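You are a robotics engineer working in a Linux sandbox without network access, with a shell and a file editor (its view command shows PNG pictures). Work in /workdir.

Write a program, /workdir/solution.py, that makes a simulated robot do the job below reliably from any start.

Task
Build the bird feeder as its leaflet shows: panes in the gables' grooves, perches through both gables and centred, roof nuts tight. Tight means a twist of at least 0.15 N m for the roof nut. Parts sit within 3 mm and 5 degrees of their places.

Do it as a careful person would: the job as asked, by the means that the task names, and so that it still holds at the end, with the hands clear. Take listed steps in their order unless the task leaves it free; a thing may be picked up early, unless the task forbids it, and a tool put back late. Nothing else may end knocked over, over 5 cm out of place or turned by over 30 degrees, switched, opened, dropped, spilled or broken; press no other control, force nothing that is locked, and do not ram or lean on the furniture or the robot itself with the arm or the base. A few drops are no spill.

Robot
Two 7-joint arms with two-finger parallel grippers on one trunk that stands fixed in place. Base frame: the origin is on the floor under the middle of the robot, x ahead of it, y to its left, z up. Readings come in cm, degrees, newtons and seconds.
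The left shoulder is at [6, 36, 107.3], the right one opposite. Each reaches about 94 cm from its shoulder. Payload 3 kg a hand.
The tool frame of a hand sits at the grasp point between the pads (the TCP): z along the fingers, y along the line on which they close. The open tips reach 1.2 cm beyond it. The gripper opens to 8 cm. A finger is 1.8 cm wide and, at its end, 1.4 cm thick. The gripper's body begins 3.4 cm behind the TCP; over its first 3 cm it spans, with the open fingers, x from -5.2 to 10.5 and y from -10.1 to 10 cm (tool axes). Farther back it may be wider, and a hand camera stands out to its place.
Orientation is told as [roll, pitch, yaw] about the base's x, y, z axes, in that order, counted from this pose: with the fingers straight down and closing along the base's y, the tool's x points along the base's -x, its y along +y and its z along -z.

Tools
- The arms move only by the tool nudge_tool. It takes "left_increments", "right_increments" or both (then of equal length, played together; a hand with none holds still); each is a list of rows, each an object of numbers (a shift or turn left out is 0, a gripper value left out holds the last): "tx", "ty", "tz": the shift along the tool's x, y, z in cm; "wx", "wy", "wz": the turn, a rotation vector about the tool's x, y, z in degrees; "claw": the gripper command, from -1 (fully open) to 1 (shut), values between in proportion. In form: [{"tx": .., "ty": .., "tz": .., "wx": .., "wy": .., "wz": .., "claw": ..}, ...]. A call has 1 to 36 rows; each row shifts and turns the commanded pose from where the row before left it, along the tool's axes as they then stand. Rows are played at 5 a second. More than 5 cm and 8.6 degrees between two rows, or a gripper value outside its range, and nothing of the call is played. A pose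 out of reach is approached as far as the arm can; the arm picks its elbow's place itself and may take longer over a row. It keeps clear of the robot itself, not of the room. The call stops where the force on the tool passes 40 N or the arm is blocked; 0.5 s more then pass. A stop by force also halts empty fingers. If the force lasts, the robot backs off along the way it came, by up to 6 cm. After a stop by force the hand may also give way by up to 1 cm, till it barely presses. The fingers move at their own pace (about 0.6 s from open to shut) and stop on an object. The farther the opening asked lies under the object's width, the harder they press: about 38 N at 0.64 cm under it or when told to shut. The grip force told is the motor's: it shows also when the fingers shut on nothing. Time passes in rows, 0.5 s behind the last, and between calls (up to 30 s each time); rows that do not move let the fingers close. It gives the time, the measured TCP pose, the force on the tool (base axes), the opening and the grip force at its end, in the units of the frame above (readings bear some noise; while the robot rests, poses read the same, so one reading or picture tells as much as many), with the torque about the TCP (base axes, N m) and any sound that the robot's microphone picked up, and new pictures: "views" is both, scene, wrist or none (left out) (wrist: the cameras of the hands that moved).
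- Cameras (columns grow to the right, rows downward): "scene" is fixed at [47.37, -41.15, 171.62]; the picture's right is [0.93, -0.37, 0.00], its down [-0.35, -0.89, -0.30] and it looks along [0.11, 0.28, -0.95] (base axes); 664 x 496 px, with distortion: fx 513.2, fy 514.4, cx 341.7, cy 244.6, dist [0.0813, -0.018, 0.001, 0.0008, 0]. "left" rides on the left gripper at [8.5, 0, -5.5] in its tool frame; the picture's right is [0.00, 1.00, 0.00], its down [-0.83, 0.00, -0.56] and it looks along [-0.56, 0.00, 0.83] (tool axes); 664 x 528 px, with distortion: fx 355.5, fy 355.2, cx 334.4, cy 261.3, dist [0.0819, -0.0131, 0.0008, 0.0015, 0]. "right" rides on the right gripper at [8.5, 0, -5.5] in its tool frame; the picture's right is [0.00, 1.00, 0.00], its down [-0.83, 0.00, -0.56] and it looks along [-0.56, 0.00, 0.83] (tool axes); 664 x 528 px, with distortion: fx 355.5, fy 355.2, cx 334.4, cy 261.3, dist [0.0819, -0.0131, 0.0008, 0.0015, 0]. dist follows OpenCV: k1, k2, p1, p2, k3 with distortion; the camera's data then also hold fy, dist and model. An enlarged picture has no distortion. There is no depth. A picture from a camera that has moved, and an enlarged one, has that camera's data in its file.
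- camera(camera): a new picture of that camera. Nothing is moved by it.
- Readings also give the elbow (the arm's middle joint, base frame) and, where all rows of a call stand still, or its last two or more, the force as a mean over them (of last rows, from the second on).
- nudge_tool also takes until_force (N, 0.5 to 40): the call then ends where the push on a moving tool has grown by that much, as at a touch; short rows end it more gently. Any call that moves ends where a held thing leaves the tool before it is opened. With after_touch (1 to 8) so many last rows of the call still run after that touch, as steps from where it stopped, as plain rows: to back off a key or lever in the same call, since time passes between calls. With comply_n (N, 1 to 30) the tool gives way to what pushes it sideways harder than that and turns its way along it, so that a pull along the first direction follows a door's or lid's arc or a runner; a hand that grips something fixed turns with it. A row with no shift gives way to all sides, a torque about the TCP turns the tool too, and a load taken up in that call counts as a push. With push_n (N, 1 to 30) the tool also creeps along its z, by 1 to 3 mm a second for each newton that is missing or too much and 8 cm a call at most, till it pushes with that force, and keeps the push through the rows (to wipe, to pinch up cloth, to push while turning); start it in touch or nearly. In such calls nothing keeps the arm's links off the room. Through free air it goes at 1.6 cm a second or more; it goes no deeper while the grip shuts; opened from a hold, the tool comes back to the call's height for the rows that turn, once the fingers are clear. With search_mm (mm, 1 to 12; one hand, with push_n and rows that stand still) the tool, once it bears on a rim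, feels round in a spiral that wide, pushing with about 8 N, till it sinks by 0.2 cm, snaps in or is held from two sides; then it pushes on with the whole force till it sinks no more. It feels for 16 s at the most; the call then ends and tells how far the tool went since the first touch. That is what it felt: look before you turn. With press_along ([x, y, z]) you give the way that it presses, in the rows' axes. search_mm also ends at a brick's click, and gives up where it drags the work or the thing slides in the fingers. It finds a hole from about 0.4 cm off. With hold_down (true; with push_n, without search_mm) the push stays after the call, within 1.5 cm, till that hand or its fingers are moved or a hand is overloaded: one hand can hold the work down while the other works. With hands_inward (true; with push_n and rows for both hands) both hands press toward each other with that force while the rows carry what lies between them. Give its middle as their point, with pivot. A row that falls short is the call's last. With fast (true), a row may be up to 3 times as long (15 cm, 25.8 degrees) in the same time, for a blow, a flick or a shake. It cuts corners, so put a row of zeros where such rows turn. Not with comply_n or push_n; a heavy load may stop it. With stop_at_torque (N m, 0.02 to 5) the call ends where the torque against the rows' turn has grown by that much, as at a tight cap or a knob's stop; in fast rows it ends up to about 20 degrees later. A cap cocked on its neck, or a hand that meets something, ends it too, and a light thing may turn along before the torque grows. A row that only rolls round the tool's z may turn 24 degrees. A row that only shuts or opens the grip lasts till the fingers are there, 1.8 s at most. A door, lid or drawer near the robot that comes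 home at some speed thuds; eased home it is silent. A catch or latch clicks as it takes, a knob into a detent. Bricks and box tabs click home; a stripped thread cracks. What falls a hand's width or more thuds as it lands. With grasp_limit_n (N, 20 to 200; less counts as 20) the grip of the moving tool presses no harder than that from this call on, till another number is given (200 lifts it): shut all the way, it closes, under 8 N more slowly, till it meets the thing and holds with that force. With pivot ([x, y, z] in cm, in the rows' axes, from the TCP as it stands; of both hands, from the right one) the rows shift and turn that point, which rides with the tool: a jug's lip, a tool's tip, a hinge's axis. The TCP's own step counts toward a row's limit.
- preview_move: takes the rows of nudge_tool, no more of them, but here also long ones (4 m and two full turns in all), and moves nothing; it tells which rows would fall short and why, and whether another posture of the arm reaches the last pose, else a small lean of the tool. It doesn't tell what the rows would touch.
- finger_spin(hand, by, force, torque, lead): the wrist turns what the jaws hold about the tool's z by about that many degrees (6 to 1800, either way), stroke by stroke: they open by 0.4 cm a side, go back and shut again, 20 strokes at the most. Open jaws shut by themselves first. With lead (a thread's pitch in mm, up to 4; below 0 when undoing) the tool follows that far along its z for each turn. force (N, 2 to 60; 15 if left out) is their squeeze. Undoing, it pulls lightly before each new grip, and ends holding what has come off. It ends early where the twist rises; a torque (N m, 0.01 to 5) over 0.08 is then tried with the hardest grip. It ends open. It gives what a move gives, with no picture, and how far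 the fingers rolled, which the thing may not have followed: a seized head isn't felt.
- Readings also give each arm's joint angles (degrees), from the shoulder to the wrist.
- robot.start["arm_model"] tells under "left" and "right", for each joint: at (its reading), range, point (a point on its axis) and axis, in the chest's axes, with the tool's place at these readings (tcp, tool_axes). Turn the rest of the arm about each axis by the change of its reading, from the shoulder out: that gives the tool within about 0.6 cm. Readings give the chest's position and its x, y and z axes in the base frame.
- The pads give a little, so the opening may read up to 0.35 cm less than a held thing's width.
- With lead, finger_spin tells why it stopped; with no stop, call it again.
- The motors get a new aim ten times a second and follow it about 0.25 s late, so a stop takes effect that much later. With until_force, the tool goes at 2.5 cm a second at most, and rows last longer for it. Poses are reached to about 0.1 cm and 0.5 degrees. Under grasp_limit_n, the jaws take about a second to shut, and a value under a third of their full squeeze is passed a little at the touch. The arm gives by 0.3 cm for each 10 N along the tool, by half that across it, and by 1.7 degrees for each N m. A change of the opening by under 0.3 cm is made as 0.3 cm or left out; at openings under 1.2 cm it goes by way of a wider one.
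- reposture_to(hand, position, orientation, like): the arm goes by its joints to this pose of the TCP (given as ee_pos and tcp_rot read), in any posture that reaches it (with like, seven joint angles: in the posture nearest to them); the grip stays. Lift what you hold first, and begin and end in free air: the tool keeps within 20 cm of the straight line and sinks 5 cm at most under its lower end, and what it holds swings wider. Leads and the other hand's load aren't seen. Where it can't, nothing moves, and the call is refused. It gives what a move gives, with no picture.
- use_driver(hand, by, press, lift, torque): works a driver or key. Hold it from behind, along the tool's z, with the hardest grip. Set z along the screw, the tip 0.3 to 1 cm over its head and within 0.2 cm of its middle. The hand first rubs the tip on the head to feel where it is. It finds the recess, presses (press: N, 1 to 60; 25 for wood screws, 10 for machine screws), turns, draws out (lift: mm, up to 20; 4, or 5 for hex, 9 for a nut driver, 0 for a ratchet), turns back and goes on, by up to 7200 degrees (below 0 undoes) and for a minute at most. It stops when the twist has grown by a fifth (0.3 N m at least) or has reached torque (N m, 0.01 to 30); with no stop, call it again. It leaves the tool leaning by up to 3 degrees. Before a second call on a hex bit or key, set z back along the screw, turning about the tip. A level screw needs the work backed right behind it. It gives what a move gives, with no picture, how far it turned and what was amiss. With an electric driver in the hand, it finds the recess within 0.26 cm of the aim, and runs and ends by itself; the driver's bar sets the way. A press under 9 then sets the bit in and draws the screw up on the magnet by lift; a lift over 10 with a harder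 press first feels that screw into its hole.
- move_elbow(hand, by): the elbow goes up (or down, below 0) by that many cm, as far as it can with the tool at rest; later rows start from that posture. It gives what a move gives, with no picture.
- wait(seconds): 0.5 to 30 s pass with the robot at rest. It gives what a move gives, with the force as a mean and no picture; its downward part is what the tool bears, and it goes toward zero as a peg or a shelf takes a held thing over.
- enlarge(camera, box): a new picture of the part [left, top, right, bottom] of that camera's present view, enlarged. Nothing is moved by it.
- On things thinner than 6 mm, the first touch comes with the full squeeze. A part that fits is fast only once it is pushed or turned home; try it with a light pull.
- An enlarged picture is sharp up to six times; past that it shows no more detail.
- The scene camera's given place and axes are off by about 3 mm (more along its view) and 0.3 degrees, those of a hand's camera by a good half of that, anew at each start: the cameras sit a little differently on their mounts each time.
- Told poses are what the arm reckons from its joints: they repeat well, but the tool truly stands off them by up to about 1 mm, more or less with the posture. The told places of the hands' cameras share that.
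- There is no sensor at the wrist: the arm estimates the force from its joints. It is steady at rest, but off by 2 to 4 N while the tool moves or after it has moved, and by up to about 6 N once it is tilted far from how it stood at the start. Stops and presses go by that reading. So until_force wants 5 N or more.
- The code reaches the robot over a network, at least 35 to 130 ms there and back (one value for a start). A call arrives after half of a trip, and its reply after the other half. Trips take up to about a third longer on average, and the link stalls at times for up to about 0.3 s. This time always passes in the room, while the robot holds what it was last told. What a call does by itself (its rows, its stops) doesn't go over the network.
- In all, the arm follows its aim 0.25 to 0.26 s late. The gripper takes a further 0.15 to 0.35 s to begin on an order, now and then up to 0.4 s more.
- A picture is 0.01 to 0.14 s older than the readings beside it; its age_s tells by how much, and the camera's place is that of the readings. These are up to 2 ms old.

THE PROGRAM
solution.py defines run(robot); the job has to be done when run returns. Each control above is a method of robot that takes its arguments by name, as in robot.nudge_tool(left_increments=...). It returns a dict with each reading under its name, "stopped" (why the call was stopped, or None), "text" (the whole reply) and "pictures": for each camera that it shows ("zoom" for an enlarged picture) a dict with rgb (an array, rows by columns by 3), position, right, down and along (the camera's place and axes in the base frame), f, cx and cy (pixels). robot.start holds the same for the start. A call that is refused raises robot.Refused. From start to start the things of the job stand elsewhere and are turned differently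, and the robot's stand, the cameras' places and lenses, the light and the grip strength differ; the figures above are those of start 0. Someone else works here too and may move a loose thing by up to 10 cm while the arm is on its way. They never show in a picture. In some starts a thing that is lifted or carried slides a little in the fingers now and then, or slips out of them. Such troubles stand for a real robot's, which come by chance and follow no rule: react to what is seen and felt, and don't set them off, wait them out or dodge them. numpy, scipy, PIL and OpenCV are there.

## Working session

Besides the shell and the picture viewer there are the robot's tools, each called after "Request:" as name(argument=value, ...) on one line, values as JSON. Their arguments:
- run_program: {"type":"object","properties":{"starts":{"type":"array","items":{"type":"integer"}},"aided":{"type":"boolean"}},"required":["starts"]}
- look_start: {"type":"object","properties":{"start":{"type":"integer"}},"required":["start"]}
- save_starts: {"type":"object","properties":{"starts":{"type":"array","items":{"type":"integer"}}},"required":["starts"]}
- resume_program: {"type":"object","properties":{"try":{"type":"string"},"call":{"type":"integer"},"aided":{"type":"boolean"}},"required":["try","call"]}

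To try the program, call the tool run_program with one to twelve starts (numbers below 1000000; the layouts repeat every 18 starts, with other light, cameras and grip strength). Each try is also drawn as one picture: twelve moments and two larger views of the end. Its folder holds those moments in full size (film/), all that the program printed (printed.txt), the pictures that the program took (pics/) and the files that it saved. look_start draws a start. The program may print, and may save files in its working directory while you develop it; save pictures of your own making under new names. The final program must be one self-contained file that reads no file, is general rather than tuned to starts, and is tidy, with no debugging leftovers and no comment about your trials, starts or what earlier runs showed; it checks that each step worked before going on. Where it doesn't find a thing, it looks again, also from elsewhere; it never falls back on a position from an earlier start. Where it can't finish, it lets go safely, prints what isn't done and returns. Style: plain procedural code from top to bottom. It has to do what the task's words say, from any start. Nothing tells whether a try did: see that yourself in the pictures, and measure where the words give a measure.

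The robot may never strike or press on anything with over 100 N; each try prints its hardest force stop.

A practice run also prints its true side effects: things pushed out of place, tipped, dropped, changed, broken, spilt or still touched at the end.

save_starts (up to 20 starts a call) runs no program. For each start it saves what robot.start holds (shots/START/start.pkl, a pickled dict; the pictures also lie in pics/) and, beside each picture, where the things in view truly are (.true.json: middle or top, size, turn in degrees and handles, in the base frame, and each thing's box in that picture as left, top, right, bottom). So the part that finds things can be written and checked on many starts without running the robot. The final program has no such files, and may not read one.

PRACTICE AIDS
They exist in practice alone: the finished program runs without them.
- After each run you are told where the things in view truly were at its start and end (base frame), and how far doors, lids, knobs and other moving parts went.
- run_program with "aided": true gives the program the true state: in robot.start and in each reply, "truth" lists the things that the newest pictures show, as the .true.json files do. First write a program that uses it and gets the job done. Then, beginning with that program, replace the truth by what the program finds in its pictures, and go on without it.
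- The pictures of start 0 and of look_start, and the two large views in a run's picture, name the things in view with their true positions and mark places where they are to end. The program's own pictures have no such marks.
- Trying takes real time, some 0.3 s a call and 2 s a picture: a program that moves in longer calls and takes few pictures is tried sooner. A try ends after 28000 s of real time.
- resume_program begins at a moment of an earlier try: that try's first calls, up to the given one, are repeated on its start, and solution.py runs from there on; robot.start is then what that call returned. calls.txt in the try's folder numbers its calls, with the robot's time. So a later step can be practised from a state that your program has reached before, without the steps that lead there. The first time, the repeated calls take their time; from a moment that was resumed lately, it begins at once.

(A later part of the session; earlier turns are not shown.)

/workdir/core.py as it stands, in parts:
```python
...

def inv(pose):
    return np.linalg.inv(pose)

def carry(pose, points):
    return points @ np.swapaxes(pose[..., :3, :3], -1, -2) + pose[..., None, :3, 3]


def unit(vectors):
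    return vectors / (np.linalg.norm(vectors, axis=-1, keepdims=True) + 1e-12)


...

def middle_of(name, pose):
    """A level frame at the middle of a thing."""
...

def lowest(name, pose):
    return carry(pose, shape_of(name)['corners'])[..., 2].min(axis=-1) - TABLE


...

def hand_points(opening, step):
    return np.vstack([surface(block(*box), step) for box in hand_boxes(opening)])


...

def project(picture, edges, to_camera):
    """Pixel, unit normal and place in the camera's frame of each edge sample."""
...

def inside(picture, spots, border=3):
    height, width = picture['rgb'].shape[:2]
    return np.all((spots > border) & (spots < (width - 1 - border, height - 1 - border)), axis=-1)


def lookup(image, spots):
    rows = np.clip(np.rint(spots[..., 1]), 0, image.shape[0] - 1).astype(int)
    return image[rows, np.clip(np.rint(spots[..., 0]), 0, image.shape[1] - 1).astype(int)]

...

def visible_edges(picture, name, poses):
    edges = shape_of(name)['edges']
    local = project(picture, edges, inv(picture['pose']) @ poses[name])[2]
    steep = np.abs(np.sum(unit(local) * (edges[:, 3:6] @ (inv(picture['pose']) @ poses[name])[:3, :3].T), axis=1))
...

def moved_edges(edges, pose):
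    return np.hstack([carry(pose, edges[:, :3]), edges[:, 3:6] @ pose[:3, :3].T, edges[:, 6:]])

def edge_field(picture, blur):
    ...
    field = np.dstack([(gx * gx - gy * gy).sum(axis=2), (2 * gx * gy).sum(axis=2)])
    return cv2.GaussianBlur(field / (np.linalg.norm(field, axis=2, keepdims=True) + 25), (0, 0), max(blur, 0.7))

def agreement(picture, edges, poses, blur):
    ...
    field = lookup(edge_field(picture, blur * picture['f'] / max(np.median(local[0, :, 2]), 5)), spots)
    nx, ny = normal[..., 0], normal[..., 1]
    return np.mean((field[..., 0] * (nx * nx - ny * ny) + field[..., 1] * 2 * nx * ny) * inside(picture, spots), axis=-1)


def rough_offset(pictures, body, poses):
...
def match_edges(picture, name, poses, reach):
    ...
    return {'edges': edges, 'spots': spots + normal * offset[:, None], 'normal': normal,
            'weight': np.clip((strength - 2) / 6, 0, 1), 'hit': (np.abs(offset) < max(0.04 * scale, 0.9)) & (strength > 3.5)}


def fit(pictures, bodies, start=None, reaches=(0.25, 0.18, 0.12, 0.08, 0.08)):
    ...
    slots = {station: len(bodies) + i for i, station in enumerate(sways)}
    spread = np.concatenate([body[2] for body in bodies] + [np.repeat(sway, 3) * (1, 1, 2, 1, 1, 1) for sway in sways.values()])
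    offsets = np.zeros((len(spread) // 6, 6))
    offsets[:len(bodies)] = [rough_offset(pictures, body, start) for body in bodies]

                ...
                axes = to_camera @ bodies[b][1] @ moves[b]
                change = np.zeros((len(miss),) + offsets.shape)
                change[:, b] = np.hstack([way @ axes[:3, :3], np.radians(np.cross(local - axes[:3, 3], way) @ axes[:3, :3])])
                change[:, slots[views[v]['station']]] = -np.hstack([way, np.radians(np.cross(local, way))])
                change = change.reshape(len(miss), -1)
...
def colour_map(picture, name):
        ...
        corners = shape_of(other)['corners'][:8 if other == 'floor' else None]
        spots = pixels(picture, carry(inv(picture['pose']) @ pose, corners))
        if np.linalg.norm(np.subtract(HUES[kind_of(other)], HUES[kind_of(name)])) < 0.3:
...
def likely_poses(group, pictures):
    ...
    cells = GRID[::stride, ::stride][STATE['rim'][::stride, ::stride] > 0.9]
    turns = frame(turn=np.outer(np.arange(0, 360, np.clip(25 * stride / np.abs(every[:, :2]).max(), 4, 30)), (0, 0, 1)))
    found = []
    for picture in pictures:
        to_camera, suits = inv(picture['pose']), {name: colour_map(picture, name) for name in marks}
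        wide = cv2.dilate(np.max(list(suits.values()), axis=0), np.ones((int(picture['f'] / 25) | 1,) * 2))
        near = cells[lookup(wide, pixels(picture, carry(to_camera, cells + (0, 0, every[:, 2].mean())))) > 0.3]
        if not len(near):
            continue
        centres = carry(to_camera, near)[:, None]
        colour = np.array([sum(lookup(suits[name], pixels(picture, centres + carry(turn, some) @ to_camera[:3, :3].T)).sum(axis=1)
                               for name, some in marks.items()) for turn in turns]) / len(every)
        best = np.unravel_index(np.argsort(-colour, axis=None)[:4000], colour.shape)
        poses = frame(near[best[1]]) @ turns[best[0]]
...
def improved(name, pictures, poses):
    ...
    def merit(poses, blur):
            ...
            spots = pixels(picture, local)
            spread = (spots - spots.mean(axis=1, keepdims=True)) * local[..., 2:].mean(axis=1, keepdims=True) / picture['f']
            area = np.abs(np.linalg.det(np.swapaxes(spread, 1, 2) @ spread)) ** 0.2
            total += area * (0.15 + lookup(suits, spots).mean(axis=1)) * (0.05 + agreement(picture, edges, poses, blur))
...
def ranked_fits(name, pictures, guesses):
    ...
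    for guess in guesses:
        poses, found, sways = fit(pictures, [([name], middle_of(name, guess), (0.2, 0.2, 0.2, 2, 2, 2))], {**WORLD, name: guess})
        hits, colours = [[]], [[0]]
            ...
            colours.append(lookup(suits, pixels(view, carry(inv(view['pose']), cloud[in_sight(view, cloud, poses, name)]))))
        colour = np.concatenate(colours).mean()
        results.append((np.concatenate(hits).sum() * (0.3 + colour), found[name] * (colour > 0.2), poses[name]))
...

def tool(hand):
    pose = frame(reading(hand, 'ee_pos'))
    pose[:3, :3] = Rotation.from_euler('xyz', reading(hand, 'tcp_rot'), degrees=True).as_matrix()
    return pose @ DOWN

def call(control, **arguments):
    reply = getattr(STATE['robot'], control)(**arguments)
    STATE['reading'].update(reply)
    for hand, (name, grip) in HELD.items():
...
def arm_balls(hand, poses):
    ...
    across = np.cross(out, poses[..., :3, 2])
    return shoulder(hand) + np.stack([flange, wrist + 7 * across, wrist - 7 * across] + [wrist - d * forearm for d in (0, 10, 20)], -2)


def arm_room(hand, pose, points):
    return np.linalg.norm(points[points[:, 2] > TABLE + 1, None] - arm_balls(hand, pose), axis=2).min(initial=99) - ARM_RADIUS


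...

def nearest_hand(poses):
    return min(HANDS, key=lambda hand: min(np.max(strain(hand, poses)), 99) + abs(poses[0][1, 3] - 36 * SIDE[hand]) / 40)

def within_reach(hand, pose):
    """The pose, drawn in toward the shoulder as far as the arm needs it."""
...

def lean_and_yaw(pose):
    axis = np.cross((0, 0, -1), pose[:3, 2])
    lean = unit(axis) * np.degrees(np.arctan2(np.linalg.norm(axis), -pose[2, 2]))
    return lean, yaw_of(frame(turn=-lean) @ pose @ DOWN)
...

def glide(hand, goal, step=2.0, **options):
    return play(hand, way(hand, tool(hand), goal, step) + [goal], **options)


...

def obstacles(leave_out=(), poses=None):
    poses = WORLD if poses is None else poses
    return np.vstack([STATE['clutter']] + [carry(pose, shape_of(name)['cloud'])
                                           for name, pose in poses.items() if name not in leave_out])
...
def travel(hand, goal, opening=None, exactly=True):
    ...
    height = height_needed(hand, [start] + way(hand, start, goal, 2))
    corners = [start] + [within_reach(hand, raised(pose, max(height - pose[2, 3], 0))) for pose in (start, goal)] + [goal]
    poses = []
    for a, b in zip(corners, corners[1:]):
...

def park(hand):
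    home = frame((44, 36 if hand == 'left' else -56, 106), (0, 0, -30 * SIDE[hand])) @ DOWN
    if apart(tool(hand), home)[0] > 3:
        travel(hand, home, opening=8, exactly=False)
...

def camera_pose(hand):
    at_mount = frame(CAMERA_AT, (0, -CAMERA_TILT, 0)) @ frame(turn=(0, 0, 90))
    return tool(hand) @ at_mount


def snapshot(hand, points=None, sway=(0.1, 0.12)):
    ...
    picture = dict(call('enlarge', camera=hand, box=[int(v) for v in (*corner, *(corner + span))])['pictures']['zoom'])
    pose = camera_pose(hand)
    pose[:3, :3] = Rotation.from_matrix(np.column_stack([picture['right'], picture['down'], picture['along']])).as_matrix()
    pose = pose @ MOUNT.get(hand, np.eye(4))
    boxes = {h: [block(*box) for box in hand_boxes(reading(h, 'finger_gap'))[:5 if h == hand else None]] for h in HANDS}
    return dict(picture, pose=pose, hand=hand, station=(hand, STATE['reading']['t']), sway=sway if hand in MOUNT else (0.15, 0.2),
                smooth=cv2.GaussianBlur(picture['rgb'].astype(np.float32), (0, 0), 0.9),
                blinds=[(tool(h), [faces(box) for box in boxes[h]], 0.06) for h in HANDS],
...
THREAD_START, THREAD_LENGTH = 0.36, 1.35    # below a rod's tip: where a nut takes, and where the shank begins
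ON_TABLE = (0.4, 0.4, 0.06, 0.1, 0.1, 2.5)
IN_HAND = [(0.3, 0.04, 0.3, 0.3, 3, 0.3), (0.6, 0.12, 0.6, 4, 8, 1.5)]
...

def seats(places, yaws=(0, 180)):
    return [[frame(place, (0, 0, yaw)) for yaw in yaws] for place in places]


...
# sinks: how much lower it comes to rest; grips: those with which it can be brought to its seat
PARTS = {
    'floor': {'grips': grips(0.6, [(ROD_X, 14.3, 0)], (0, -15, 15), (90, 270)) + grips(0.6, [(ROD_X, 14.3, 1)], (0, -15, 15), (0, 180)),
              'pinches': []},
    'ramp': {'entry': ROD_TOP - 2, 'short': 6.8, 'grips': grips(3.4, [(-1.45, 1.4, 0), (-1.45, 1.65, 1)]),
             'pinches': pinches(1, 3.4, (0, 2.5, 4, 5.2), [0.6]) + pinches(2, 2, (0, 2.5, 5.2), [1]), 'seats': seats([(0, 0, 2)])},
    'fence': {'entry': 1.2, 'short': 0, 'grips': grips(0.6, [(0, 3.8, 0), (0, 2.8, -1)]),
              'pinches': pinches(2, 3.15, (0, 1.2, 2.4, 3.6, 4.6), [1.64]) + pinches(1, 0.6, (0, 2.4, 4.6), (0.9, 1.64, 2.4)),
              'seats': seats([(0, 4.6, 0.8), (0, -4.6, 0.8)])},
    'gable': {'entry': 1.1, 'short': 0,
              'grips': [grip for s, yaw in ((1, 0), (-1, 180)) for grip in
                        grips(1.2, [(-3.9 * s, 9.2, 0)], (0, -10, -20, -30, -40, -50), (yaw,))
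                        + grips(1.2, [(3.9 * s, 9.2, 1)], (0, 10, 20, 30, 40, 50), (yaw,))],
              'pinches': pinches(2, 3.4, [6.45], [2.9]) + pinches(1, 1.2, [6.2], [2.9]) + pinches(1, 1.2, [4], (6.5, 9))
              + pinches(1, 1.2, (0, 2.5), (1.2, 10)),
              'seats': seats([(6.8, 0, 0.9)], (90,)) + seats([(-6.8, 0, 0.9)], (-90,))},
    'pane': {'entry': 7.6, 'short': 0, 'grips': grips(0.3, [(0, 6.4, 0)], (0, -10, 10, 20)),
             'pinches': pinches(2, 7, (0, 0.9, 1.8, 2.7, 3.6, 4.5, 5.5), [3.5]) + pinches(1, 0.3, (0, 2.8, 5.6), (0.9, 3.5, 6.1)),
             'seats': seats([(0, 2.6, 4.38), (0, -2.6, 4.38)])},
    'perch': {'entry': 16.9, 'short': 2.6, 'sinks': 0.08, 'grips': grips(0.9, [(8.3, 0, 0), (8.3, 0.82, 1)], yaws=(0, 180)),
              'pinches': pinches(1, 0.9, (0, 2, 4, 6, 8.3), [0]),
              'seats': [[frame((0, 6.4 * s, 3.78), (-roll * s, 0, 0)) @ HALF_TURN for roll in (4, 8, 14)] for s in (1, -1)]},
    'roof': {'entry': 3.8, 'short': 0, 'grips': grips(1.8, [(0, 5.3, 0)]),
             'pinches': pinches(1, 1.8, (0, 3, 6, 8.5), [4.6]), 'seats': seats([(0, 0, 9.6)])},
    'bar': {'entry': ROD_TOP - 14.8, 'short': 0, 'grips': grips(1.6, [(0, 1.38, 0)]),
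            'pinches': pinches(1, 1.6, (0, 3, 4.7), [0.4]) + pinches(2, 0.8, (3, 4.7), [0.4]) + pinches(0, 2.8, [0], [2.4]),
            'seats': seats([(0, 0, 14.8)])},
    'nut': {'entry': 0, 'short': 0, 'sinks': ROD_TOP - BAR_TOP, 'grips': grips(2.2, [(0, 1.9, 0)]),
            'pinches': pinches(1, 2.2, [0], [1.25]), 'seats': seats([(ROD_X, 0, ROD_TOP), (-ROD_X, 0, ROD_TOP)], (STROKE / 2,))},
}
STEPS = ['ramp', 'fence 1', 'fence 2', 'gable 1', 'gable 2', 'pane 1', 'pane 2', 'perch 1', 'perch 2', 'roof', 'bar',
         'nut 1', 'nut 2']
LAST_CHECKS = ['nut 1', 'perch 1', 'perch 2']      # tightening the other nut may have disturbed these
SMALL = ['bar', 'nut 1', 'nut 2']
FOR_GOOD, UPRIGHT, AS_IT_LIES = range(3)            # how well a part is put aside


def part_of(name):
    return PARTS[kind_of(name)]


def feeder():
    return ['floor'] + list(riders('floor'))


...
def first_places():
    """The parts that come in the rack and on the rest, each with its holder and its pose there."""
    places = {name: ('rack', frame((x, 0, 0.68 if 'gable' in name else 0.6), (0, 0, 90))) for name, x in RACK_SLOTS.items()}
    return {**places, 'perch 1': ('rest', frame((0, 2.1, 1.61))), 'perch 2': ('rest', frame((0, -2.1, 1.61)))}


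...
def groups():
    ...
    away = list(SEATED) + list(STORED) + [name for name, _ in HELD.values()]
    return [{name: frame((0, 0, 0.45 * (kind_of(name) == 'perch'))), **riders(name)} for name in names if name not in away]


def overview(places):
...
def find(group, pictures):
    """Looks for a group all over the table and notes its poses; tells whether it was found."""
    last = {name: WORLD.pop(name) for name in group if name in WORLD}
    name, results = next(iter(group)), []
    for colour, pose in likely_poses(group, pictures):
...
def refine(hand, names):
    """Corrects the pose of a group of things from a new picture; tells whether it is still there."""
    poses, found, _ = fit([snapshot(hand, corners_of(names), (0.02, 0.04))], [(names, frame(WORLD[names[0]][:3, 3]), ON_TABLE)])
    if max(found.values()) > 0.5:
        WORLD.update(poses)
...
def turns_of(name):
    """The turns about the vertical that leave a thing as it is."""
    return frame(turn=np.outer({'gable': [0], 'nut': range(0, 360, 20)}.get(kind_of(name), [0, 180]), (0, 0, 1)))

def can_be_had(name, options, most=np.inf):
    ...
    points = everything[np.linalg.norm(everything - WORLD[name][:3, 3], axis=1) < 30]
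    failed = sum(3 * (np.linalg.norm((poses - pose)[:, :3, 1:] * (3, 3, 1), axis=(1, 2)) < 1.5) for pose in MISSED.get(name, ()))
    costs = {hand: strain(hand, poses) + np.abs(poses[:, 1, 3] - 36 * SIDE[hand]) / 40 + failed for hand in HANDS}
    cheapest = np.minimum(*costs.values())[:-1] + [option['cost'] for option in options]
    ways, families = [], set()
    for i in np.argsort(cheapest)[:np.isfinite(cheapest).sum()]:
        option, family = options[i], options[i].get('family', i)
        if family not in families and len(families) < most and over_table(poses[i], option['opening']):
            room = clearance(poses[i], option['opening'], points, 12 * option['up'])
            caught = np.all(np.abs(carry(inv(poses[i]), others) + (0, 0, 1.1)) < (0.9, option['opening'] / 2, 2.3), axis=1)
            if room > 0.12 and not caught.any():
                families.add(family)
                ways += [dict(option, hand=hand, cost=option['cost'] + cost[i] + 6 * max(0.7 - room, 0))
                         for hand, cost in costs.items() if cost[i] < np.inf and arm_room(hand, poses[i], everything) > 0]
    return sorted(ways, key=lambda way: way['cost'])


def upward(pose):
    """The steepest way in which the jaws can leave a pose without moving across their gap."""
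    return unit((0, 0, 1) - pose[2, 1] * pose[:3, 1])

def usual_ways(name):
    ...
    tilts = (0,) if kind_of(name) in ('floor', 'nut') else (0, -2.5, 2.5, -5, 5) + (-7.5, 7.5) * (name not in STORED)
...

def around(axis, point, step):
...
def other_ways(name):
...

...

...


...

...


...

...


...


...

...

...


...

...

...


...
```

```bash
cd /workdir; cp core.py src/core_before_tidy.py; cat > e.py <<'EOF'
from ed import *
import re
# ---- helpers
def calls(s, head):
    i = 0
    while (i := s.find(head, i)) >= 0:
        j, depth = i + len(head), 1
        while depth:
            depth += {'(': 1, ')': -1}.get(s[j], 0); j += 1
        yield i, j, s[i + len(head):j - 1]
        i += 1
for path in (G, V, M, J):
    s = open(path).read()
    for i, j, inner in reversed(list(calls(s, 'np.linalg.norm('))):
        if 'keepdims' in inner or 'axis=(1, 2)' in inner: continue
        s = s[:i] + 'norm(' + re.sub(r', axis=(-1|1|2)$', '', inner) + ')' + s[j:]
    s = re.sub(r"pixels\((\w+), carry\(inv\(\1\['pose'\]\), ((?:[^()]|\([^()]*\))*)\)\)", r'spots_of(\1, \2)', s)
    s = re.sub(r"carry\(((?:[^(),]|\((?:[^()])*\))*), shape_of\((\w+)\)\['cloud'\]\)", r'cloud_of(\2, \1)', s)
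    open(path, 'w').write(s)
sub(G, '''def unit(vectors):
    return vectors / (np.linalg.norm(vectors, axis=-1, keepdims=True) + 1e-12)
''', '''def norm(vectors):
    return np.linalg.norm(vectors, axis=-1)


def unit(vectors):
    return vectors / (norm(vectors)[..., None] + 1e-12)
''')
sub(G, '''def inv(pose):''', '''def yawed(angles):
    """Turns about the vertical."""
    return frame(turn=np.outer(angles, (0, 0, 1)))


def inv(pose):''')
sub(G, '''def carry(pose, points):
''', '''def carry(pose, points):
    """Points that are given in the pose's frame, in the frame that the pose is given in."""
''')
sub(G, '''def middle_of(name, pose):''', '''def cloud_of(name, pose):
    """Points all over a thing."""
    return carry(pose, shape_of(name)['cloud'])


def middle_of(name, pose):''')
sub(G, '''def lowest(name, pose):
''', '''def lowest(name, pose):
    """The height of a thing's lowest corner over the table."""
''')
sub(G, '''def hand_points(opening, step):
''', '''def hand_points(opening, step):
    """Points all over the hand, in the tool frame."""
''')
sub(V, '''def project(picture''', '''def spots_of(picture, points):
    """Where points that are given in the base frame lie in a picture."""
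    return pixels(picture, carry(inv(picture['pose']), points))


def project(picture''')
sub(V, '''    nx, ny = normal[..., 0], normal[..., 1]
    return np.mean((field[..., 0] * (nx * nx - ny * ny) + field[..., 1] * 2 * nx * ny) * inside(picture, spots), axis=-1)
''', '''    nx, ny = normal[..., 0], normal[..., 1]
    alike = field[..., 0] * (nx * nx - ny * ny) + field[..., 1] * 2 * nx * ny
    return np.mean(alike * inside(picture, spots), axis=-1)
''')
sub(V, "(np.linalg.norm(field, axis=2, keepdims=True) + 25)", "(norm(field)[..., None] + 25)")
sub(V, '''            'weight': np.clip((strength - 2) / 6, 0, 1), 'hit': (np.abs''', '''            'weight': np.clip((strength - 2) / 6, 0, 1),
            'hit': (np.abs''')
sub(V, '''    spread = np.concatenate([body[2] for body in bodies] + [np.repeat(sway, 3) * (1, 1, 2, 1, 1, 1) for sway in sways.values()])
''', '''    spread = np.concatenate([body[2] for body in bodies]
                            + [np.repeat(sway, 3) * (1, 1, 2, 1, 1, 1) for sway in sways.values()])
''')
sub(V, '''                change = np.zeros((len(miss),) + offsets.shape)
                change[:, b] = np.hstack([way @ axes[:3, :3], np.radians(np.cross(local - axes[:3, 3], way) @ axes[:3, :3])])
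''', '''                lever = np.radians(np.cross(local - axes[:3, 3], way))
                change = np.zeros((len(miss),) + offsets.shape)
                change[:, b] = np.hstack([way @ axes[:3, :3], lever @ axes[:3, :3]])
''')
sub(V, '''    turns = frame(turn=np.outer(np.arange(0, 360, np.clip(25 * stride / np.abs(every[:, :2]).max(), 4, 30)), (0, 0, 1)))
''', '''    turns = yawed(np.arange(0, 360, np.clip(25 * stride / np.abs(every[:, :2]).max(), 4, 30)))
''')
sub(V, '''        to_camera, suits = inv(picture['pose']), {name: colour_map(picture, name) for name in marks}
''', '''        suits = {name: colour_map(picture, name) for name in marks}
''')
sub(V, "pixels(picture, carry(to_camera, cells + (0, 0, every[:, 2].mean())))", "spots_of(picture, cells + (0, 0, every[:, 2].mean()))")
between(V, "        centres = carry(to_camera, near)[:, None]", "        best = np.unravel", '''        centres, colour = carry(inv(picture['pose']), near)[:, None], np.zeros((len(turns), len(near)))
        for (i, turn), (name, some) in itertools.product(enumerate(turns), marks.items()):
            spots = pixels(picture, centres + carry(turn, some) @ picture['pose'][:3, :3])
            colour[i] += lookup(suits[name], spots).sum(axis=1) / len(every)
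''')
sub(V, '''            spread = (spots - spots.mean(axis=1, keepdims=True)) * local[..., 2:].mean(axis=1, keepdims=True) / picture['f']
''', '''            depth = local[..., 2:].mean(axis=1, keepdims=True)
            spread = (spots - spots.mean(axis=1, keepdims=True)) * depth / picture['f']
''')
between(V, "        poses, found, sways = fit(pictures, [([name], middle_of(name, guess)", "        colour = np.concatenate(colours)", '''        body = [name], middle_of(name, guess), (0.2, 0.2, 0.2, 2, 2, 2)
        poses, found, sways = fit(pictures, [body], {**WORLD, name: guess})
        cloud, hits, colours = cloud_of(name, poses[name]), [[]], [[0]]
        for picture, suits in zip(pictures, maps):
            view = dict(picture, pose=picture['pose'] @ sways[picture['station']])
            match = match_edges(view, name, poses, 0.08)
            hits.append(match['hit'] * (1 + match['weight']) - 1 if match else [])
            colours.append(lookup(suits, spots_of(view, cloud[in_sight(view, cloud, poses, name)])))
''')
sub(V, "spots = pixels(picture, carry(inv(picture['pose']) @ pose, corners))", "spots = spots_of(picture, carry(pose, corners))")
sub(V, '''def inside(picture, spots, border=3):
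''', '''def inside(picture, spots, border=3):
    """Which spots lie within the picture."""
''')
sub(V, '''def lookup(image, spots):
''', '''def lookup(image, spots):
    """The image's values at the spots."""
''')
sub(V, '''def visible_edges(picture, name, poses):
''', '''def visible_edges(picture, name, poses):
    """Those edge samples of a thing that the picture should show."""
''')
sub(V, '''def moved_edges(edges, pose):
''', '''def moved_edges(edges, pose):
''')
# ---- motion
sub(M, '''    return norm(wrist), np.degrees(np.arctan2(wrist[..., 1], wrist[..., 0])), wrap(SIDE[hand] * twist + 45) - 45
''', '''    return norm(wrist), np.degrees(np.arctan2(wrist[..., 1], wrist[..., 0])), wrap(SIDE[hand] * twist + 45) - 45
''')
sub(M, '''    return shoulder(hand) + np.stack([flange, wrist + 7 * across, wrist - 7 * across] + [wrist - d * forearm for d in (0, 10, 20)], -2)
''', '''    balls = [flange, wrist + 7 * across, wrist - 7 * across] + [wrist - back * forearm for back in (0, 10, 20)]
    return shoulder(hand) + np.stack(balls, axis=-2)
''')
sub(M, '''def arm_room(hand, pose, points):
''', '''def arm_room(hand, pose, points):
    """The least room between the arm and the points."""
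''')
between(M, "def nearest_hand(poses):", "def within_reach", '''def detour(hand, poses):
    """A small cost for working far from the hand's own side."""
    return np.abs(poses[..., 1, 3] - 36 * SIDE[hand]) / 40


def nearest_hand(poses):
    return min(HANDS, key=lambda hand: min(np.max(strain(hand, poses)), 99) + detour(hand, poses[0]))


''')
sub(M, '''    corners = [start] + [within_reach(hand, raised(pose, max(height - pose[2, 3], 0))) for pose in (start, goal)] + [goal]
''', '''    above = [within_reach(hand, raised(pose, max(height - pose[2, 3], 0))) for pose in (start, goal)]
    corners = [start, *above, goal]
''')
sub(M, '''    pose = camera_pose(hand)
    pose[:3, :3] = Rotation.from_matrix(np.column_stack([picture['right'], picture['down'], picture['along']])).as_matrix()
''', '''    pose, axes = camera_pose(hand), np.column_stack([picture['right'], picture['down'], picture['along']])
    pose[:3, :3] = Rotation.from_matrix(axes).as_matrix()
''')
sub(M, '''station=(hand, STATE['reading']['t']), sway=sway''', '''station=(hand, STATE['reading']['t']),
                sway=sway''')
sub(M, '''def tool(hand):
''', '''def tool(hand):
    """The pose of a hand's tool frame."""
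''')
sub(M, '''def call(control, **arguments):
''', '''def call(control, **arguments):
    """Works a control of the robot, and notes its readings and where the held things are then."""
''')
sub(M, '''def lean_and_yaw(pose):
''', '''def lean_and_yaw(pose):
    """A pose of the tool as a lean of the fingers (a rotation vector) and a turn about the vertical."""
''')
sub(M, '''def glide(hand, goal, step=2.0, **options):
''', '''def glide(hand, goal, step=2.0, **options):
    """Straight to the goal; tells whether the hand was stopped on the way."""
''')
sub(M, '''def obstacles(leave_out=(), poses=None):
''', '''def obstacles(leave_out=(), poses=None):
    """Points all over everything that stands on the table."""
''')
sub(M, '''    return np.vstack([STATE['clutter']] + [cloud_of(name, pose)
                                           for name, pose in poses.items() if name not in leave_out])
''', '''    clouds = [cloud_of(name, pose) for name, pose in poses.items() if name not in leave_out]
    return np.vstack([STATE['clutter']] + clouds)
''')
sub(M, '''def park(hand):
''', '''def park(hand):
    """Takes a hand out of the other's way."""
''')
sub(M, '''def camera_pose(hand):
    at_mount = frame(CAMERA_AT, (0, -CAMERA_TILT, 0)) @ frame(turn=(0, 0, 90))
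    return tool(hand) @ at_mount
''', '''def camera_pose(hand):
    return tool(hand) @ frame(CAMERA_AT, (0, -CAMERA_TILT, 0)) @ frame(turn=(0, 0, 90))
''')
# ---- job
between(J, "PARTS = {", "STEPS = ", '''PARTS = {
    'floor': {'grips': grips(0.6, [(ROD_X, 14.3, 0)], (0, -15, 15), (90, 270))
              + grips(0.6, [(ROD_X, 14.3, 1)], (0, -15, 15), (0, 180)),
              'pinches': []},
    'ramp': {'entry': ROD_TOP - 2, 'short': 6.8,
             'grips': grips(3.4, [(-1.45, 1.4, 0), (-1.45, 1.65, 1)]),
             'pinches': pinches(1, 3.4, (0, 2.5, 4, 5.2), [0.6]) + pinches(2, 2, (0, 2.5, 5.2), [1]),
             'seats': seats([(0, 0, 2)])},
    'fence': {'entry': 1.2, 'short': 0,
              'grips': grips(0.6, [(0, 3.8, 0), (0, 2.8, -1)]),
              'pinches': pinches(2, 3.15, (0, 1.2, 2.4, 3.6, 4.6), [1.64])
              + pinches(1, 0.6, (0, 2.4, 4.6), (0.9, 1.64, 2.4)),
              'seats': seats([(0, 4.6, 0.8), (0, -4.6, 0.8)])},
    'gable': {'entry': 1.1, 'short': 0,
              'grips': [grip for s, yaw in ((1, 0), (-1, 180)) for grip in
                        grips(1.2, [(-3.9 * s, 9.2, 0)], (0, -10, -20, -30, -40, -50), (yaw,))
                        + grips(1.2, [(3.9 * s, 9.2, 1)], (0, 10, 20, 30, 40, 50), (yaw,))],
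              'pinches': pinches(2, 3.4, [6.45], [2.9]) + pinches(1, 1.2, [6.2], [2.9]) + pinches(1, 1.2, [4], (6.5, 9))
              + pinches(1, 1.2, (0, 2.5), (1.2, 10)),
              'seats': seats([(6.8, 0, 0.9)], (90,)) + seats([(-6.8, 0, 0.9)], (-90,))},
    'pane': {'entry': 7.6, 'short': 0,
             'grips': grips(0.3, [(0, 6.4, 0)], (0, -10, 10, 20)),
             'pinches': pinches(2, 7, (0, 0.9, 1.8, 2.7, 3.6, 4.5, 5.5), [3.5])
             + pinches(1, 0.3, (0, 2.8, 5.6), (0.9, 3.5, 6.1)),
             'seats': seats([(0, 2.6, 4.38), (0, -2.6, 4.38)])},
    'perch': {'entry': 16.9, 'short': 2.6, 'sinks': 0.08,
              'grips': grips(0.9, [(8.3, 0, 0), (8.3, 0.82, 1)], yaws=(0, 180)),
              'pinches': pinches(1, 0.9, (0, 2, 4, 6, 8.3), [0]),
              'seats': [[frame((0, 6.4 * s, 3.78), (-roll * s, 0, 0)) @ HALF_TURN for roll in (4, 8, 14)]
                        for s in (1, -1)]},
    'roof': {'entry': 3.8, 'short': 0,
             'grips': grips(1.8, [(0, 5.3, 0)]),
             'pinches': pinches(1, 1.8, (0, 3, 6, 8.5), [4.6]),
             'seats': seats([(0, 0, 9.6)])},
    'bar': {'entry': ROD_TOP - 14.8, 'short': 0,
            'grips': grips(1.6, [(0, 1.38, 0)]),
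            'pinches': pinches(1, 1.6, (0, 3, 4.7), [0.4]) + pinches(2, 0.8, (3, 4.7), [0.4])
            + pinches(0, 2.8, [0], [2.4]),
            'seats': seats([(0, 0, 14.8)])},
    'nut': {'entry': 0, 'short': 0, 'sinks': ROD_TOP - BAR_TOP,
            'grips': grips(2.2, [(0, 1.9, 0)]),
            'pinches': pinches(1, 2.2, [0], [1.25]),
            'seats': seats([(ROD_X, 0, ROD_TOP), (-ROD_X, 0, ROD_TOP)], (STROKE / 2,))},
}
''')
sub(J, '''def seats(places, yaws=(0, 180)):
''', '''def seats(places, yaws=(0, 180)):
    """Seats in the frame of the feeder's floor, each with the poses in which a part may take it."""
''')
sub(J, '''def feeder():
''', '''def feeder():
    """The floor and all that stands on it."""
''')
sub(J, '''    places = {name: ('rack', frame((x, 0, 0.68 if 'gable' in name else 0.6), (0, 0, 90))) for name, x in RACK_SLOTS.items()}
''', '''    places = {name: ('rack', frame((x, 0, 0.68 if 'gable' in name else 0.6), (0, 0, 90)))
              for name, x in RACK_SLOTS.items()}
''')
sub(J, '''    return [{name: frame((0, 0, 0.45 * (kind_of(name) == 'perch'))), **riders(name)} for name in names if name not in away]
''', '''    return [{name: frame((0, 0, 0.45 * (kind_of(name) == 'perch'))), **riders(name)}
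            for name in names if name not in away]
''')
sub(J, '''    poses, found, _ = fit([snapshot(hand, corners_of(names), (0.02, 0.04))], [(names, frame(WORLD[names[0]][:3, 3]), ON_TABLE)])
''', '''    picture = snapshot(hand, corners_of(names), STEADY)
    poses, found, _ = fit([picture], [(names, frame(WORLD[names[0]][:3, 3]), ON_TABLE)])
''')
sub(J, '''    poses, _, _ = fit([snapshot(hand, corners_of(feeder()), (0.02, 0.04))], [(feeder(), WORLD[name], (0.1, 0.1, 0.04, 0.1, 0.1, 10))])
''', '''    picture = snapshot(hand, corners_of(feeder()), STEADY)
    poses, _, _ = fit([picture], [(feeder(), WORLD[name], (0.1, 0.1, 0.04, 0.1, 0.1, 10))])
''')
sub(J, "(0.02, 0.04))", "STEADY)", 9)
sub(J, '''ON_TABLE = (0.4''', '''STEADY = (0.02, 0.04)   # the sway of a camera whose picture is to tell where things are
ON_TABLE = (0.4''')
sub(J, "frame(turn=np.outer({'gable': [0], 'nut': range(0, 360, 20)}.get(kind_of(name), [0, 180]), (0, 0, 1)))", "yawed({'gable': [0], 'nut': range(0, 360, 20)}.get(kind_of(name), [0, 180]))")
sub(J, "frame(turn=np.outer(range(0, 360, 10), (0, 0, 1)))", "yawed(range(0, 360, 10))")
between(J, "    failed = sum(3 * (np.linalg.norm((poses", "def upward", '''    failed = sum(3 * (np.linalg.norm((poses - pose)[:, :3, 1:] * (3, 3, 1), axis=(1, 2)) < 1.5)
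                 for pose in MISSED.get(name, ()))
    costs = {hand: strain(hand, poses) + detour(hand, poses) + failed for hand in HANDS}
    cheapest = np.minimum(*costs.values())[:-1] + [option['cost'] for option in options]
    ways, families = [], set()
    for i in np.argsort(cheapest)[:np.isfinite(cheapest).sum()]:
        option, family = options[i], options[i].get('family', i)
        if family not in families and len(families) < most and over_table(poses[i], option['opening']):
            room = clearance(poses[i], option['opening'], points, 12 * option['up'])
            caught = np.abs(carry(inv(poses[i]), others) + (0, 0, 1.1)) < (0.9, option['opening'] / 2, 2.3)
            if room > 0.12 and not caught.all(axis=1).any():
                families.add(family)
                ways += [dict(option, hand=hand, cost=option['cost'] + cost[i] + 6 * max(0.7 - room, 0))
                         for hand, cost in costs.items()
                         if cost[i] < np.inf and arm_room(hand, poses[i], everything) > 0]
    return sorted(ways, key=lambda way: way['cost'])


''')
between(J, "    return can_be_had(name, [{'take': turn @ frame(turn=(tilt", "def around", '''    options = []
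    for (grip, cost, width), turn, tilt in itertools.product(part_of(name)['grips'], turns_of(name), tilts):
        pose = WORLD[name] @ turn @ grip
        if pose[2, 2] < -0.4:
            options.append({'take': turn @ frame(turn=(tilt, 0, 0)) @ grip, 'grip': grip, 'cost': cost + 2 * abs(tilt),
                            'width': width, 'opening': width + SLACK + 2 * abs(np.radians(tilt)) * grip[2, 3],
                            'up': upward(pose)})
    return can_be_had(name, options)


''')
sub(J, '''"""Ways to pinch a part however it lies. Jaws that come askew turn it as they shut, unless they hold it by its rim."""''',
       '''"""Ways to pinch a part however it lies. Jaws that come askew turn it, unless they hold it by its rim."""''')
sub(J, '''    for (axis, width, point), (s, spin), (tilt, yaw) in itertools.product(part_of(name)['pinches'], enumerate(spins), skews):
''', '''    places = part_of(name)['pinches']
    for (axis, width, point), (s, spin), (tilt, yaw) in itertools.product(places, enumerate(spins), skews):
''')
sub(J, '''                options += [{'take': spin @ jaws @ skew @ depth, 'grip': jaws @ skew @ depth if by_rim else jaws @ depth,
''', '''                options += [{'take': spin @ jaws @ skew @ depth, 'grip': (jaws @ skew if by_rim else jaws) @ depth,
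''')
between(J, "def patch(", "def choose_site", '''def patch(x0, x1, y0, y1):
    """Points all over a level oblong."""
    xs, ys = np.linspace(x0, x1, int(x1 - x0) + 2), np.linspace(y0, y1, int(y1 - y0) + 2)
    return np.array([(x, y, 0) for x in xs for y in ys])


def in_the_way(name, sites):
    """Whether a part lies where the floor would stand at each of the sites."""
    return least(room_map(cloud_of(name, WORLD[name])), sites, patch(-8.5, 8.5, -5.7, 5.7)) < 1.2


''')
sub(J, '''        cost[in_the_way(name, sites)] += (6 if name == 'ramp' else 1) if usual_ways(name) or other_ways(name) else np.inf
''', '''        movable = usual_ways(name) or other_ways(name)
        cost[in_the_way(name, sites)] += (6 if name == 'ramp' else 1) if movable else np.inf
''')
sub(J, '''> 0.6 + margin for take in pose''', '''> 0.6 + margin
               for take in pose''')
sub(J, '''    if not (glide(hand, shifted(goal, 2.4 * up)) or play(hand, [shifted(goal, d * up) for d in np.linspace(2.2, 0, 10)], until_force=9)):
''', '''    last_steps = [shifted(goal, height * up) for height in np.linspace(2.2, 0, 10)]
    if not (glide(hand, shifted(goal, 2.4 * up)) or play(hand, last_steps, until_force=9)):
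''')
sub(J, "middle, cloud = middle_of(name, pose), carry(pose, shape['cloud'])", "middle, cloud = middle_of(name, pose), cloud_of(name, pose)")
between(J, "    for side, length, lean, yaw, aside, hand in itertools", "        start = rack @", '''    choices = (onward, -onward), (4.5, 3.5, 2.5), (0, -20, 20), (0, 180), (0, -0.3, 0.3, -0.6, 0.6), HANDS
    for side, length, lean, yaw, aside, hand in itertools.product(*choices):
        end_face = cloud[side * cloud[:, 1] < np.min(side * cloud[:, 1]) + 0.7]
        x, y = end_face[:, :2].mean(axis=0) + (aside, -2.3 * side)
        z = max(end_face[:, 2].min() + 0.3, 1.2)
''')
between(J, "def clear_away(", "def on_top", '''def clear_away(name, site):
    """Gets a part off the site, or at least to where it can be taken."""
    if move_aside(name, site, AS_IT_LIES):
        return
    if drag(name):
        raise Trouble(f'the {kind_of(name)} had to be drawn out first')
    raise Trouble(f'the {kind_of(name)} cannot be cleared away')


''')
sub(J, '''    choice = plan(name, ways, [WORLD['floor'] @ seat for seat in free], way_out(name) * max(part['entry'], 12), part['short'])
''', '''    goals = [WORLD['floor'] @ seat for seat in free]
    choice = plan(name, ways, goals, way_out(name) * max(part['entry'], 12), part['short'])
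''')
between(J, "                ways += [{'hand': OTHER[giver]", "    return choice or min(possible(ends)", '''                if room > 1.5:
                    ways.append({'hand': OTHER[giver], 'take': pose, 'grip': grip, 'width': width,
                                 'cost': cost + 4 * (3 - room)})
        return ways

    part, middle = part_of(name), shape_of(name)['middle']
    ends = [(frame(), jaws, abs(point[2] - middle[2]), width) for axis, width, point in part['pinches']
            for jaws in around(axis, point, 90) if axis == 1 and jaws[0, 2] * point[0] < -4]
    choice = plan_seat(name, possible([(turn, *grip) for grip in part['grips'] for turn in turns_of(name)]))
''')
sub(J, "fingers, body = carry(held, hand_points(gap, 1)), shape_of(name)['cloud']", "fingers, body = carry(held, hand_points(gap, 1)), shape_of(name)['cloud']")
between(J, "    between = Rotation.align_vectors", "    pose = poses[np.argmin(cost)]", '''    between = Rotation.align_vectors([(0, 1, 0)], [tools['right'][:3, 2] - tools['left'][:3, 2]])[0]
    turns = np.array([frame(turn=(roll, 0, yaw)) @ frame(turn=(0, pitch, 0))
                      for roll in (0, -15, 15) for yaw in (0, -25, 25) for pitch in range(0, 360, 15)])
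    turns = turns @ frame(turn=between.as_rotvec(degrees=True)) @ frame(-shape_of(name)['middle'])
    cells = GRID[::6, ::6][STATE['rim'][::6, ::6] > 9]
    poses = (frame(cells + (0, 0, 24))[:, None] @ turns).reshape(-1, 4, 4)
    points = obstacles([name])
    room = least(room_map(points[points[:, 2] > TABLE + 3.5]), frame(cells), np.zeros((1, 3)))
    cost = np.repeat(np.maximum(12 - room, 0), len(turns)) / 2 + np.abs(poses[:, 1, 3]) / 7.5
    for hand, grip in tools.items():
        fingers = (poses @ grip)[:, :3, 2]
        cost += strain(hand, poses @ grip) + strain(hand, poses @ grip @ frame((0, 0, -12)))
        cost += 20 * np.maximum(fingers[:, 2] + 0.7, 0) + 20 * np.maximum(fingers[:, 0], 0)
''')
between(J, "    pictures = [with_colours(snapshot(h, corners_of([name]) + RANDOM", "    WORLD.pop(name)\n    WORLD[name], share", '''    surroundings = (corners_of([name])[:, None] + block(-1, 1, -1, 1, -1, 1)).reshape(-1, 3)
    pictures = [with_colours(snapshot(camera, surroundings)) for camera in HANDS]
    shifts, turns = RANDOM.normal(size=(2, 3000, 3))
    guesses = tool(hand) @ frame(shifts * (0.5, 0.2, 0.4), turns * (8, 20, 6)) @ thought
''')
sub(J, '''"""Takes a part and brings it to a free seat; one that lies badly is first freed, set up or passed between the hands."""''',
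       '''"""Brings a part to a free seat; one that lies badly is first freed, set up or passed between the hands."""''')
sub(J, '''    STATE['errand'] = (insert, choice['hand'], choice['seat']) if 'seat' in choice else (hand_over, choice['hand'], None)
''', '''    STATE['errand'] = errand_of(choice)
''')
sub(J, '''    STATE['errand'] = (insert, taker, choice['seat']) if 'seat' in choice else (hand_over, taker, None)
''', '''    STATE['errand'] = errand_of(choice)
''')
sub(J, '''def hand_over(giver, _):''', '''def errand_of(choice):
    """What is to be done with a part once it has been taken in this way."""
    return insert if 'seat' in choice else hand_over, choice['hand'], choice.get('seat')


def hand_over(giver, _):''')
sub(J, '''def holding(hand):
''', '''def holding(hand):
    """Whether the jaws still stand as wide as the thing that they shut on."""
''')
sub(J, '''def line_up(hand, seat):
''', '''def line_up(hand, seat):
    """Brings the held part to just before its seat's entry, and corrects its place from pictures."""
''')
sub(J, '''def upright(pose):
''', '''def upright(pose):
    """The tool's pose with the fingers straight down."""
''')
sub(J, '''def cost_with_hand_over(name, way):
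''', '''def cost_with_hand_over(name, way):
    """The cost of a way to take a part, with that of passing it on to a grip for its seat."""
''')
sub(J, '''def install(name):
''', '''def install(name):
    """Does the leaflet's step for one part, as far as it is not done yet, and checks it."""
''')
sub(J, '''def assemble(steps):
''', '''def assemble(steps):
    """Does the steps in their order; gives those that are left undone."""
''')
EOF
python e.py && python mk.py; for f in p/[0-9]*.py; do awk -v f=$f 'length>120 {print f":"NR": "$0}' $f; done; diff <(grep -c . src/core_before_tidy.py) <(grep -c . core.py); grep -n "cloud_of\|spots_of" core.py | cut -c1-150
```

```text
2149 lines
1c1
< 1635
---
> 1727
278:def cloud_of(name, pose):
339:def spots_of(picture, points):
550:        spots = spots_of(picture, GRID.reshape(-1, 3))
562:        spots = spots_of(picture, GRID)
578:        plain = norm(lookup(picture['hue'], spots_of(picture, GRID))) < 0.13
595:        spots = spots_of(picture, carry(pose, corners))
614:        cloud = cloud_of(name, pose)
627:        near = cells[lookup(wide, spots_of(picture, cells + (0, 0, every[:, 2].mean()))) > 0.3]
648:    warp = cv2.getPerspectiveTransform(*(np.float32(spots_of(p, square)) for p in (before, picture)))
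660:        spots = spots_of(picture, points)
707:        cloud, hits, colours = cloud_of(name, poses[name]), [[]], [[0]]
712:            colours.append(lookup(suits, spots_of(view, cloud[in_sight(view, cloud, poses, name)])))
864:    clouds = [cloud_of(name, pose) for name, pose in poses.items() if name not in leave_out]
895:    body = HAND_POINTS if name is None else np.vstack([HAND_POINTS, cloud_of(name, grip)])
1386:    return least(room_map(cloud_of(name, WORLD[name])), sites, patch(-8.5, 8.5, -5.7, 5.7)) < 1.2
1413:    local = cloud_of(name, inv(site) @ pose)
1569:    middle, cloud = middle_of(name, pose), cloud_of(name, pose)
1598:    cloud, starts = cloud_of(name, WORLD[name]), []
1625:    cloud = cloud_of(name, inv(rack) @ WORLD[name])
1653:            swept = np.vstack([cloud_of(name, shifted(goal, -part * shift)) for part in (0, 0.3, 0.6)])
```

```bash
cd /workdir; cp src/core_before_tidy.py core_old.py; cat > t30.py <<'EOF'
import pickle, numpy as np, cv2, glob, core, core_old, copy
st=pickle.load(open('/workdir/shots/0/start.pkl','rb'))
def load(m,path):
    d=pickle.load(open(path,'rb'))
    m.STATE.clear(); m.STATE.update(d['STATE'],reading=dict(st))
    for k in ('MOUNT','WORLD','SEATED','HELD','STORED','TINT','GAPS','LOST'):
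        getattr(m,k).clear(); getattr(m,k).update(d.get(k,{}))
def same(a,b):
    if isinstance(a,dict): return a.keys()==b.keys() and all(same(a[k],b[k]) for k in a)
    if isinstance(a,(list,tuple)): return len(a)==len(b) and all(same(x,y) for x,y in zip(a,b))
    if a is None or isinstance(a,str): return a==b
    return np.shape(a)==np.shape(b) and np.allclose(a,b,atol=1e-5)
def both(label,f,path=None):
    r=[]
    for m in (core_old,core):
        if path: load(m,path)
        m.RANDOM=np.random.default_rng(1); r.append(f(m))
    print(label, 'same' if same(*r) else 'DIFFERENT', str(r[1])[:50].replace('\n',' '))
both('shapes',lambda m:(m.SHAPES,m.PARTS,m.HAND_POINTS))
R='runs/047_start103/'
both('site',lambda m:m.choose_site(),R+'state_site.pkl')
for n in ('ramp','fence1','gable2','pane1','perch1','roof','bar','nut1'):
    name=n if not n[-1].isdigit() else n[:-1]+' '+n[-1]
    both(name,lambda m:(m.plan_seat(name,m.usual_ways(name)),m.other_ways(name)),R+f'state_{n}.pkl')
both('later',lambda m:(m.fit_for_later('bar',m.WORLD['bar'],m.WORLD['floor']),m.free_spots('bar',m.WORLD['floor']),m.ways_out('bar'),m.fingertip_poses('bar',m.obstacles(['bar']))),R+'state_roof.pkl')
def ho(m):
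    m.WORLD['gable 1']=m.frame((78,-15,74.6),(90,0,0)); m.STORED.pop('gable 1')
    w=m.other_ways('gable 1')[0]; c=m.next_grip('gable 1',w['hand'],w['grip'],w['width'])
    m.HELD[w['hand']]='gable 1',m.inv(w['grip'])
    return c,m.meeting(w['hand'],c['take']), m.nearest_hand(m.WORLD['bar'][None]@m.DOWN)
both('hand over',ho,R+'state_gable1.pkl')
def sm(pics):
    for p in pics: p['smooth']=cv2.GaussianBlur(p['rgb'].astype(np.float32),(0,0),0.9)
    return pics
for n in (42,43,50):
    pics,bodies,start=pickle.load(open(R+f'fit{n:03d}.pkl','rb')); sm(pics)
    both('fit',lambda m:m.fit(pics,bodies,start)[:2])
pics,g,W,c,S=pickle.load(open(R+'find330_perch1.pkl','rb')); sm(pics)
def fi(m):
    m.WORLD.pop('perch 1'); m.STORED.pop('perch 1'); ps=[m.with_colours(p) for p in pics]; m.map_clutter(ps)
    lp=m.likely_poses(g,ps)
    return lp, m.ranked_fits('perch 1',ps,m.improved('perch 1',ps,m.any_way_up('perch 1',np.array([[55,-10,78.]])))), m.changes(ps[0],ps[1]), m.changed_places('perch 1',ps), m.STATE['clutter']
both('find',fi,R+'state_perch1.pkl')
EOF
python t30.py
```

```text
shapes same ({'floor': {'edges': array([[-8.5       , -5.35454
site same [[ 1.  0.  0. 58.]  [ 0.  1.  0. -4.]  [ 0.  0.  1
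ramp same ({'take': array([[ 1.00000000e+00, -1.22464680e-16
fence 1 same ({'take': array([[ 1.00000000e+00, -1.22464680e-16
gable 2 same ({'take': array([[-1.0000000e+00,  0.0000000e+00, 
pane 1 same ({'take': array([[ 1.00000000e+00, -1.22464680e-16
perch 1 same ({'take': array([[-1.00000000e+00,  2.44929360e-16
roof same ({'take': array([[-1.0000000e+00,  0.0000000e+00, 
bar same ({'take': array([[-1.0000000e+00,  0.0000000e+00, 
nut 1 same ({'take': array([[ 1.00000000e+00, -1.22464680e-16
later same (True, array([[[ 2.22044605e-16, -1.00000000e+00, 
hand over same ({'hand': 'left', 'take': array([[ 1.00000000e+00,
fit same ({'rack': array([[ 9.99472612e-01, -3.24723249e-02
fit same ({'rack': array([[ 9.99472612e-01, -3.24723249e-02
fit same ({'rack': array([[ 9.99472612e-01, -3.24723249e-02
find same ([(np.float64(0.8342105746269226), array([[-1.0000
```

```bash
cd /workdir; python mk.py; cp -r p src/p_1045
```

```text
2149 lines
```

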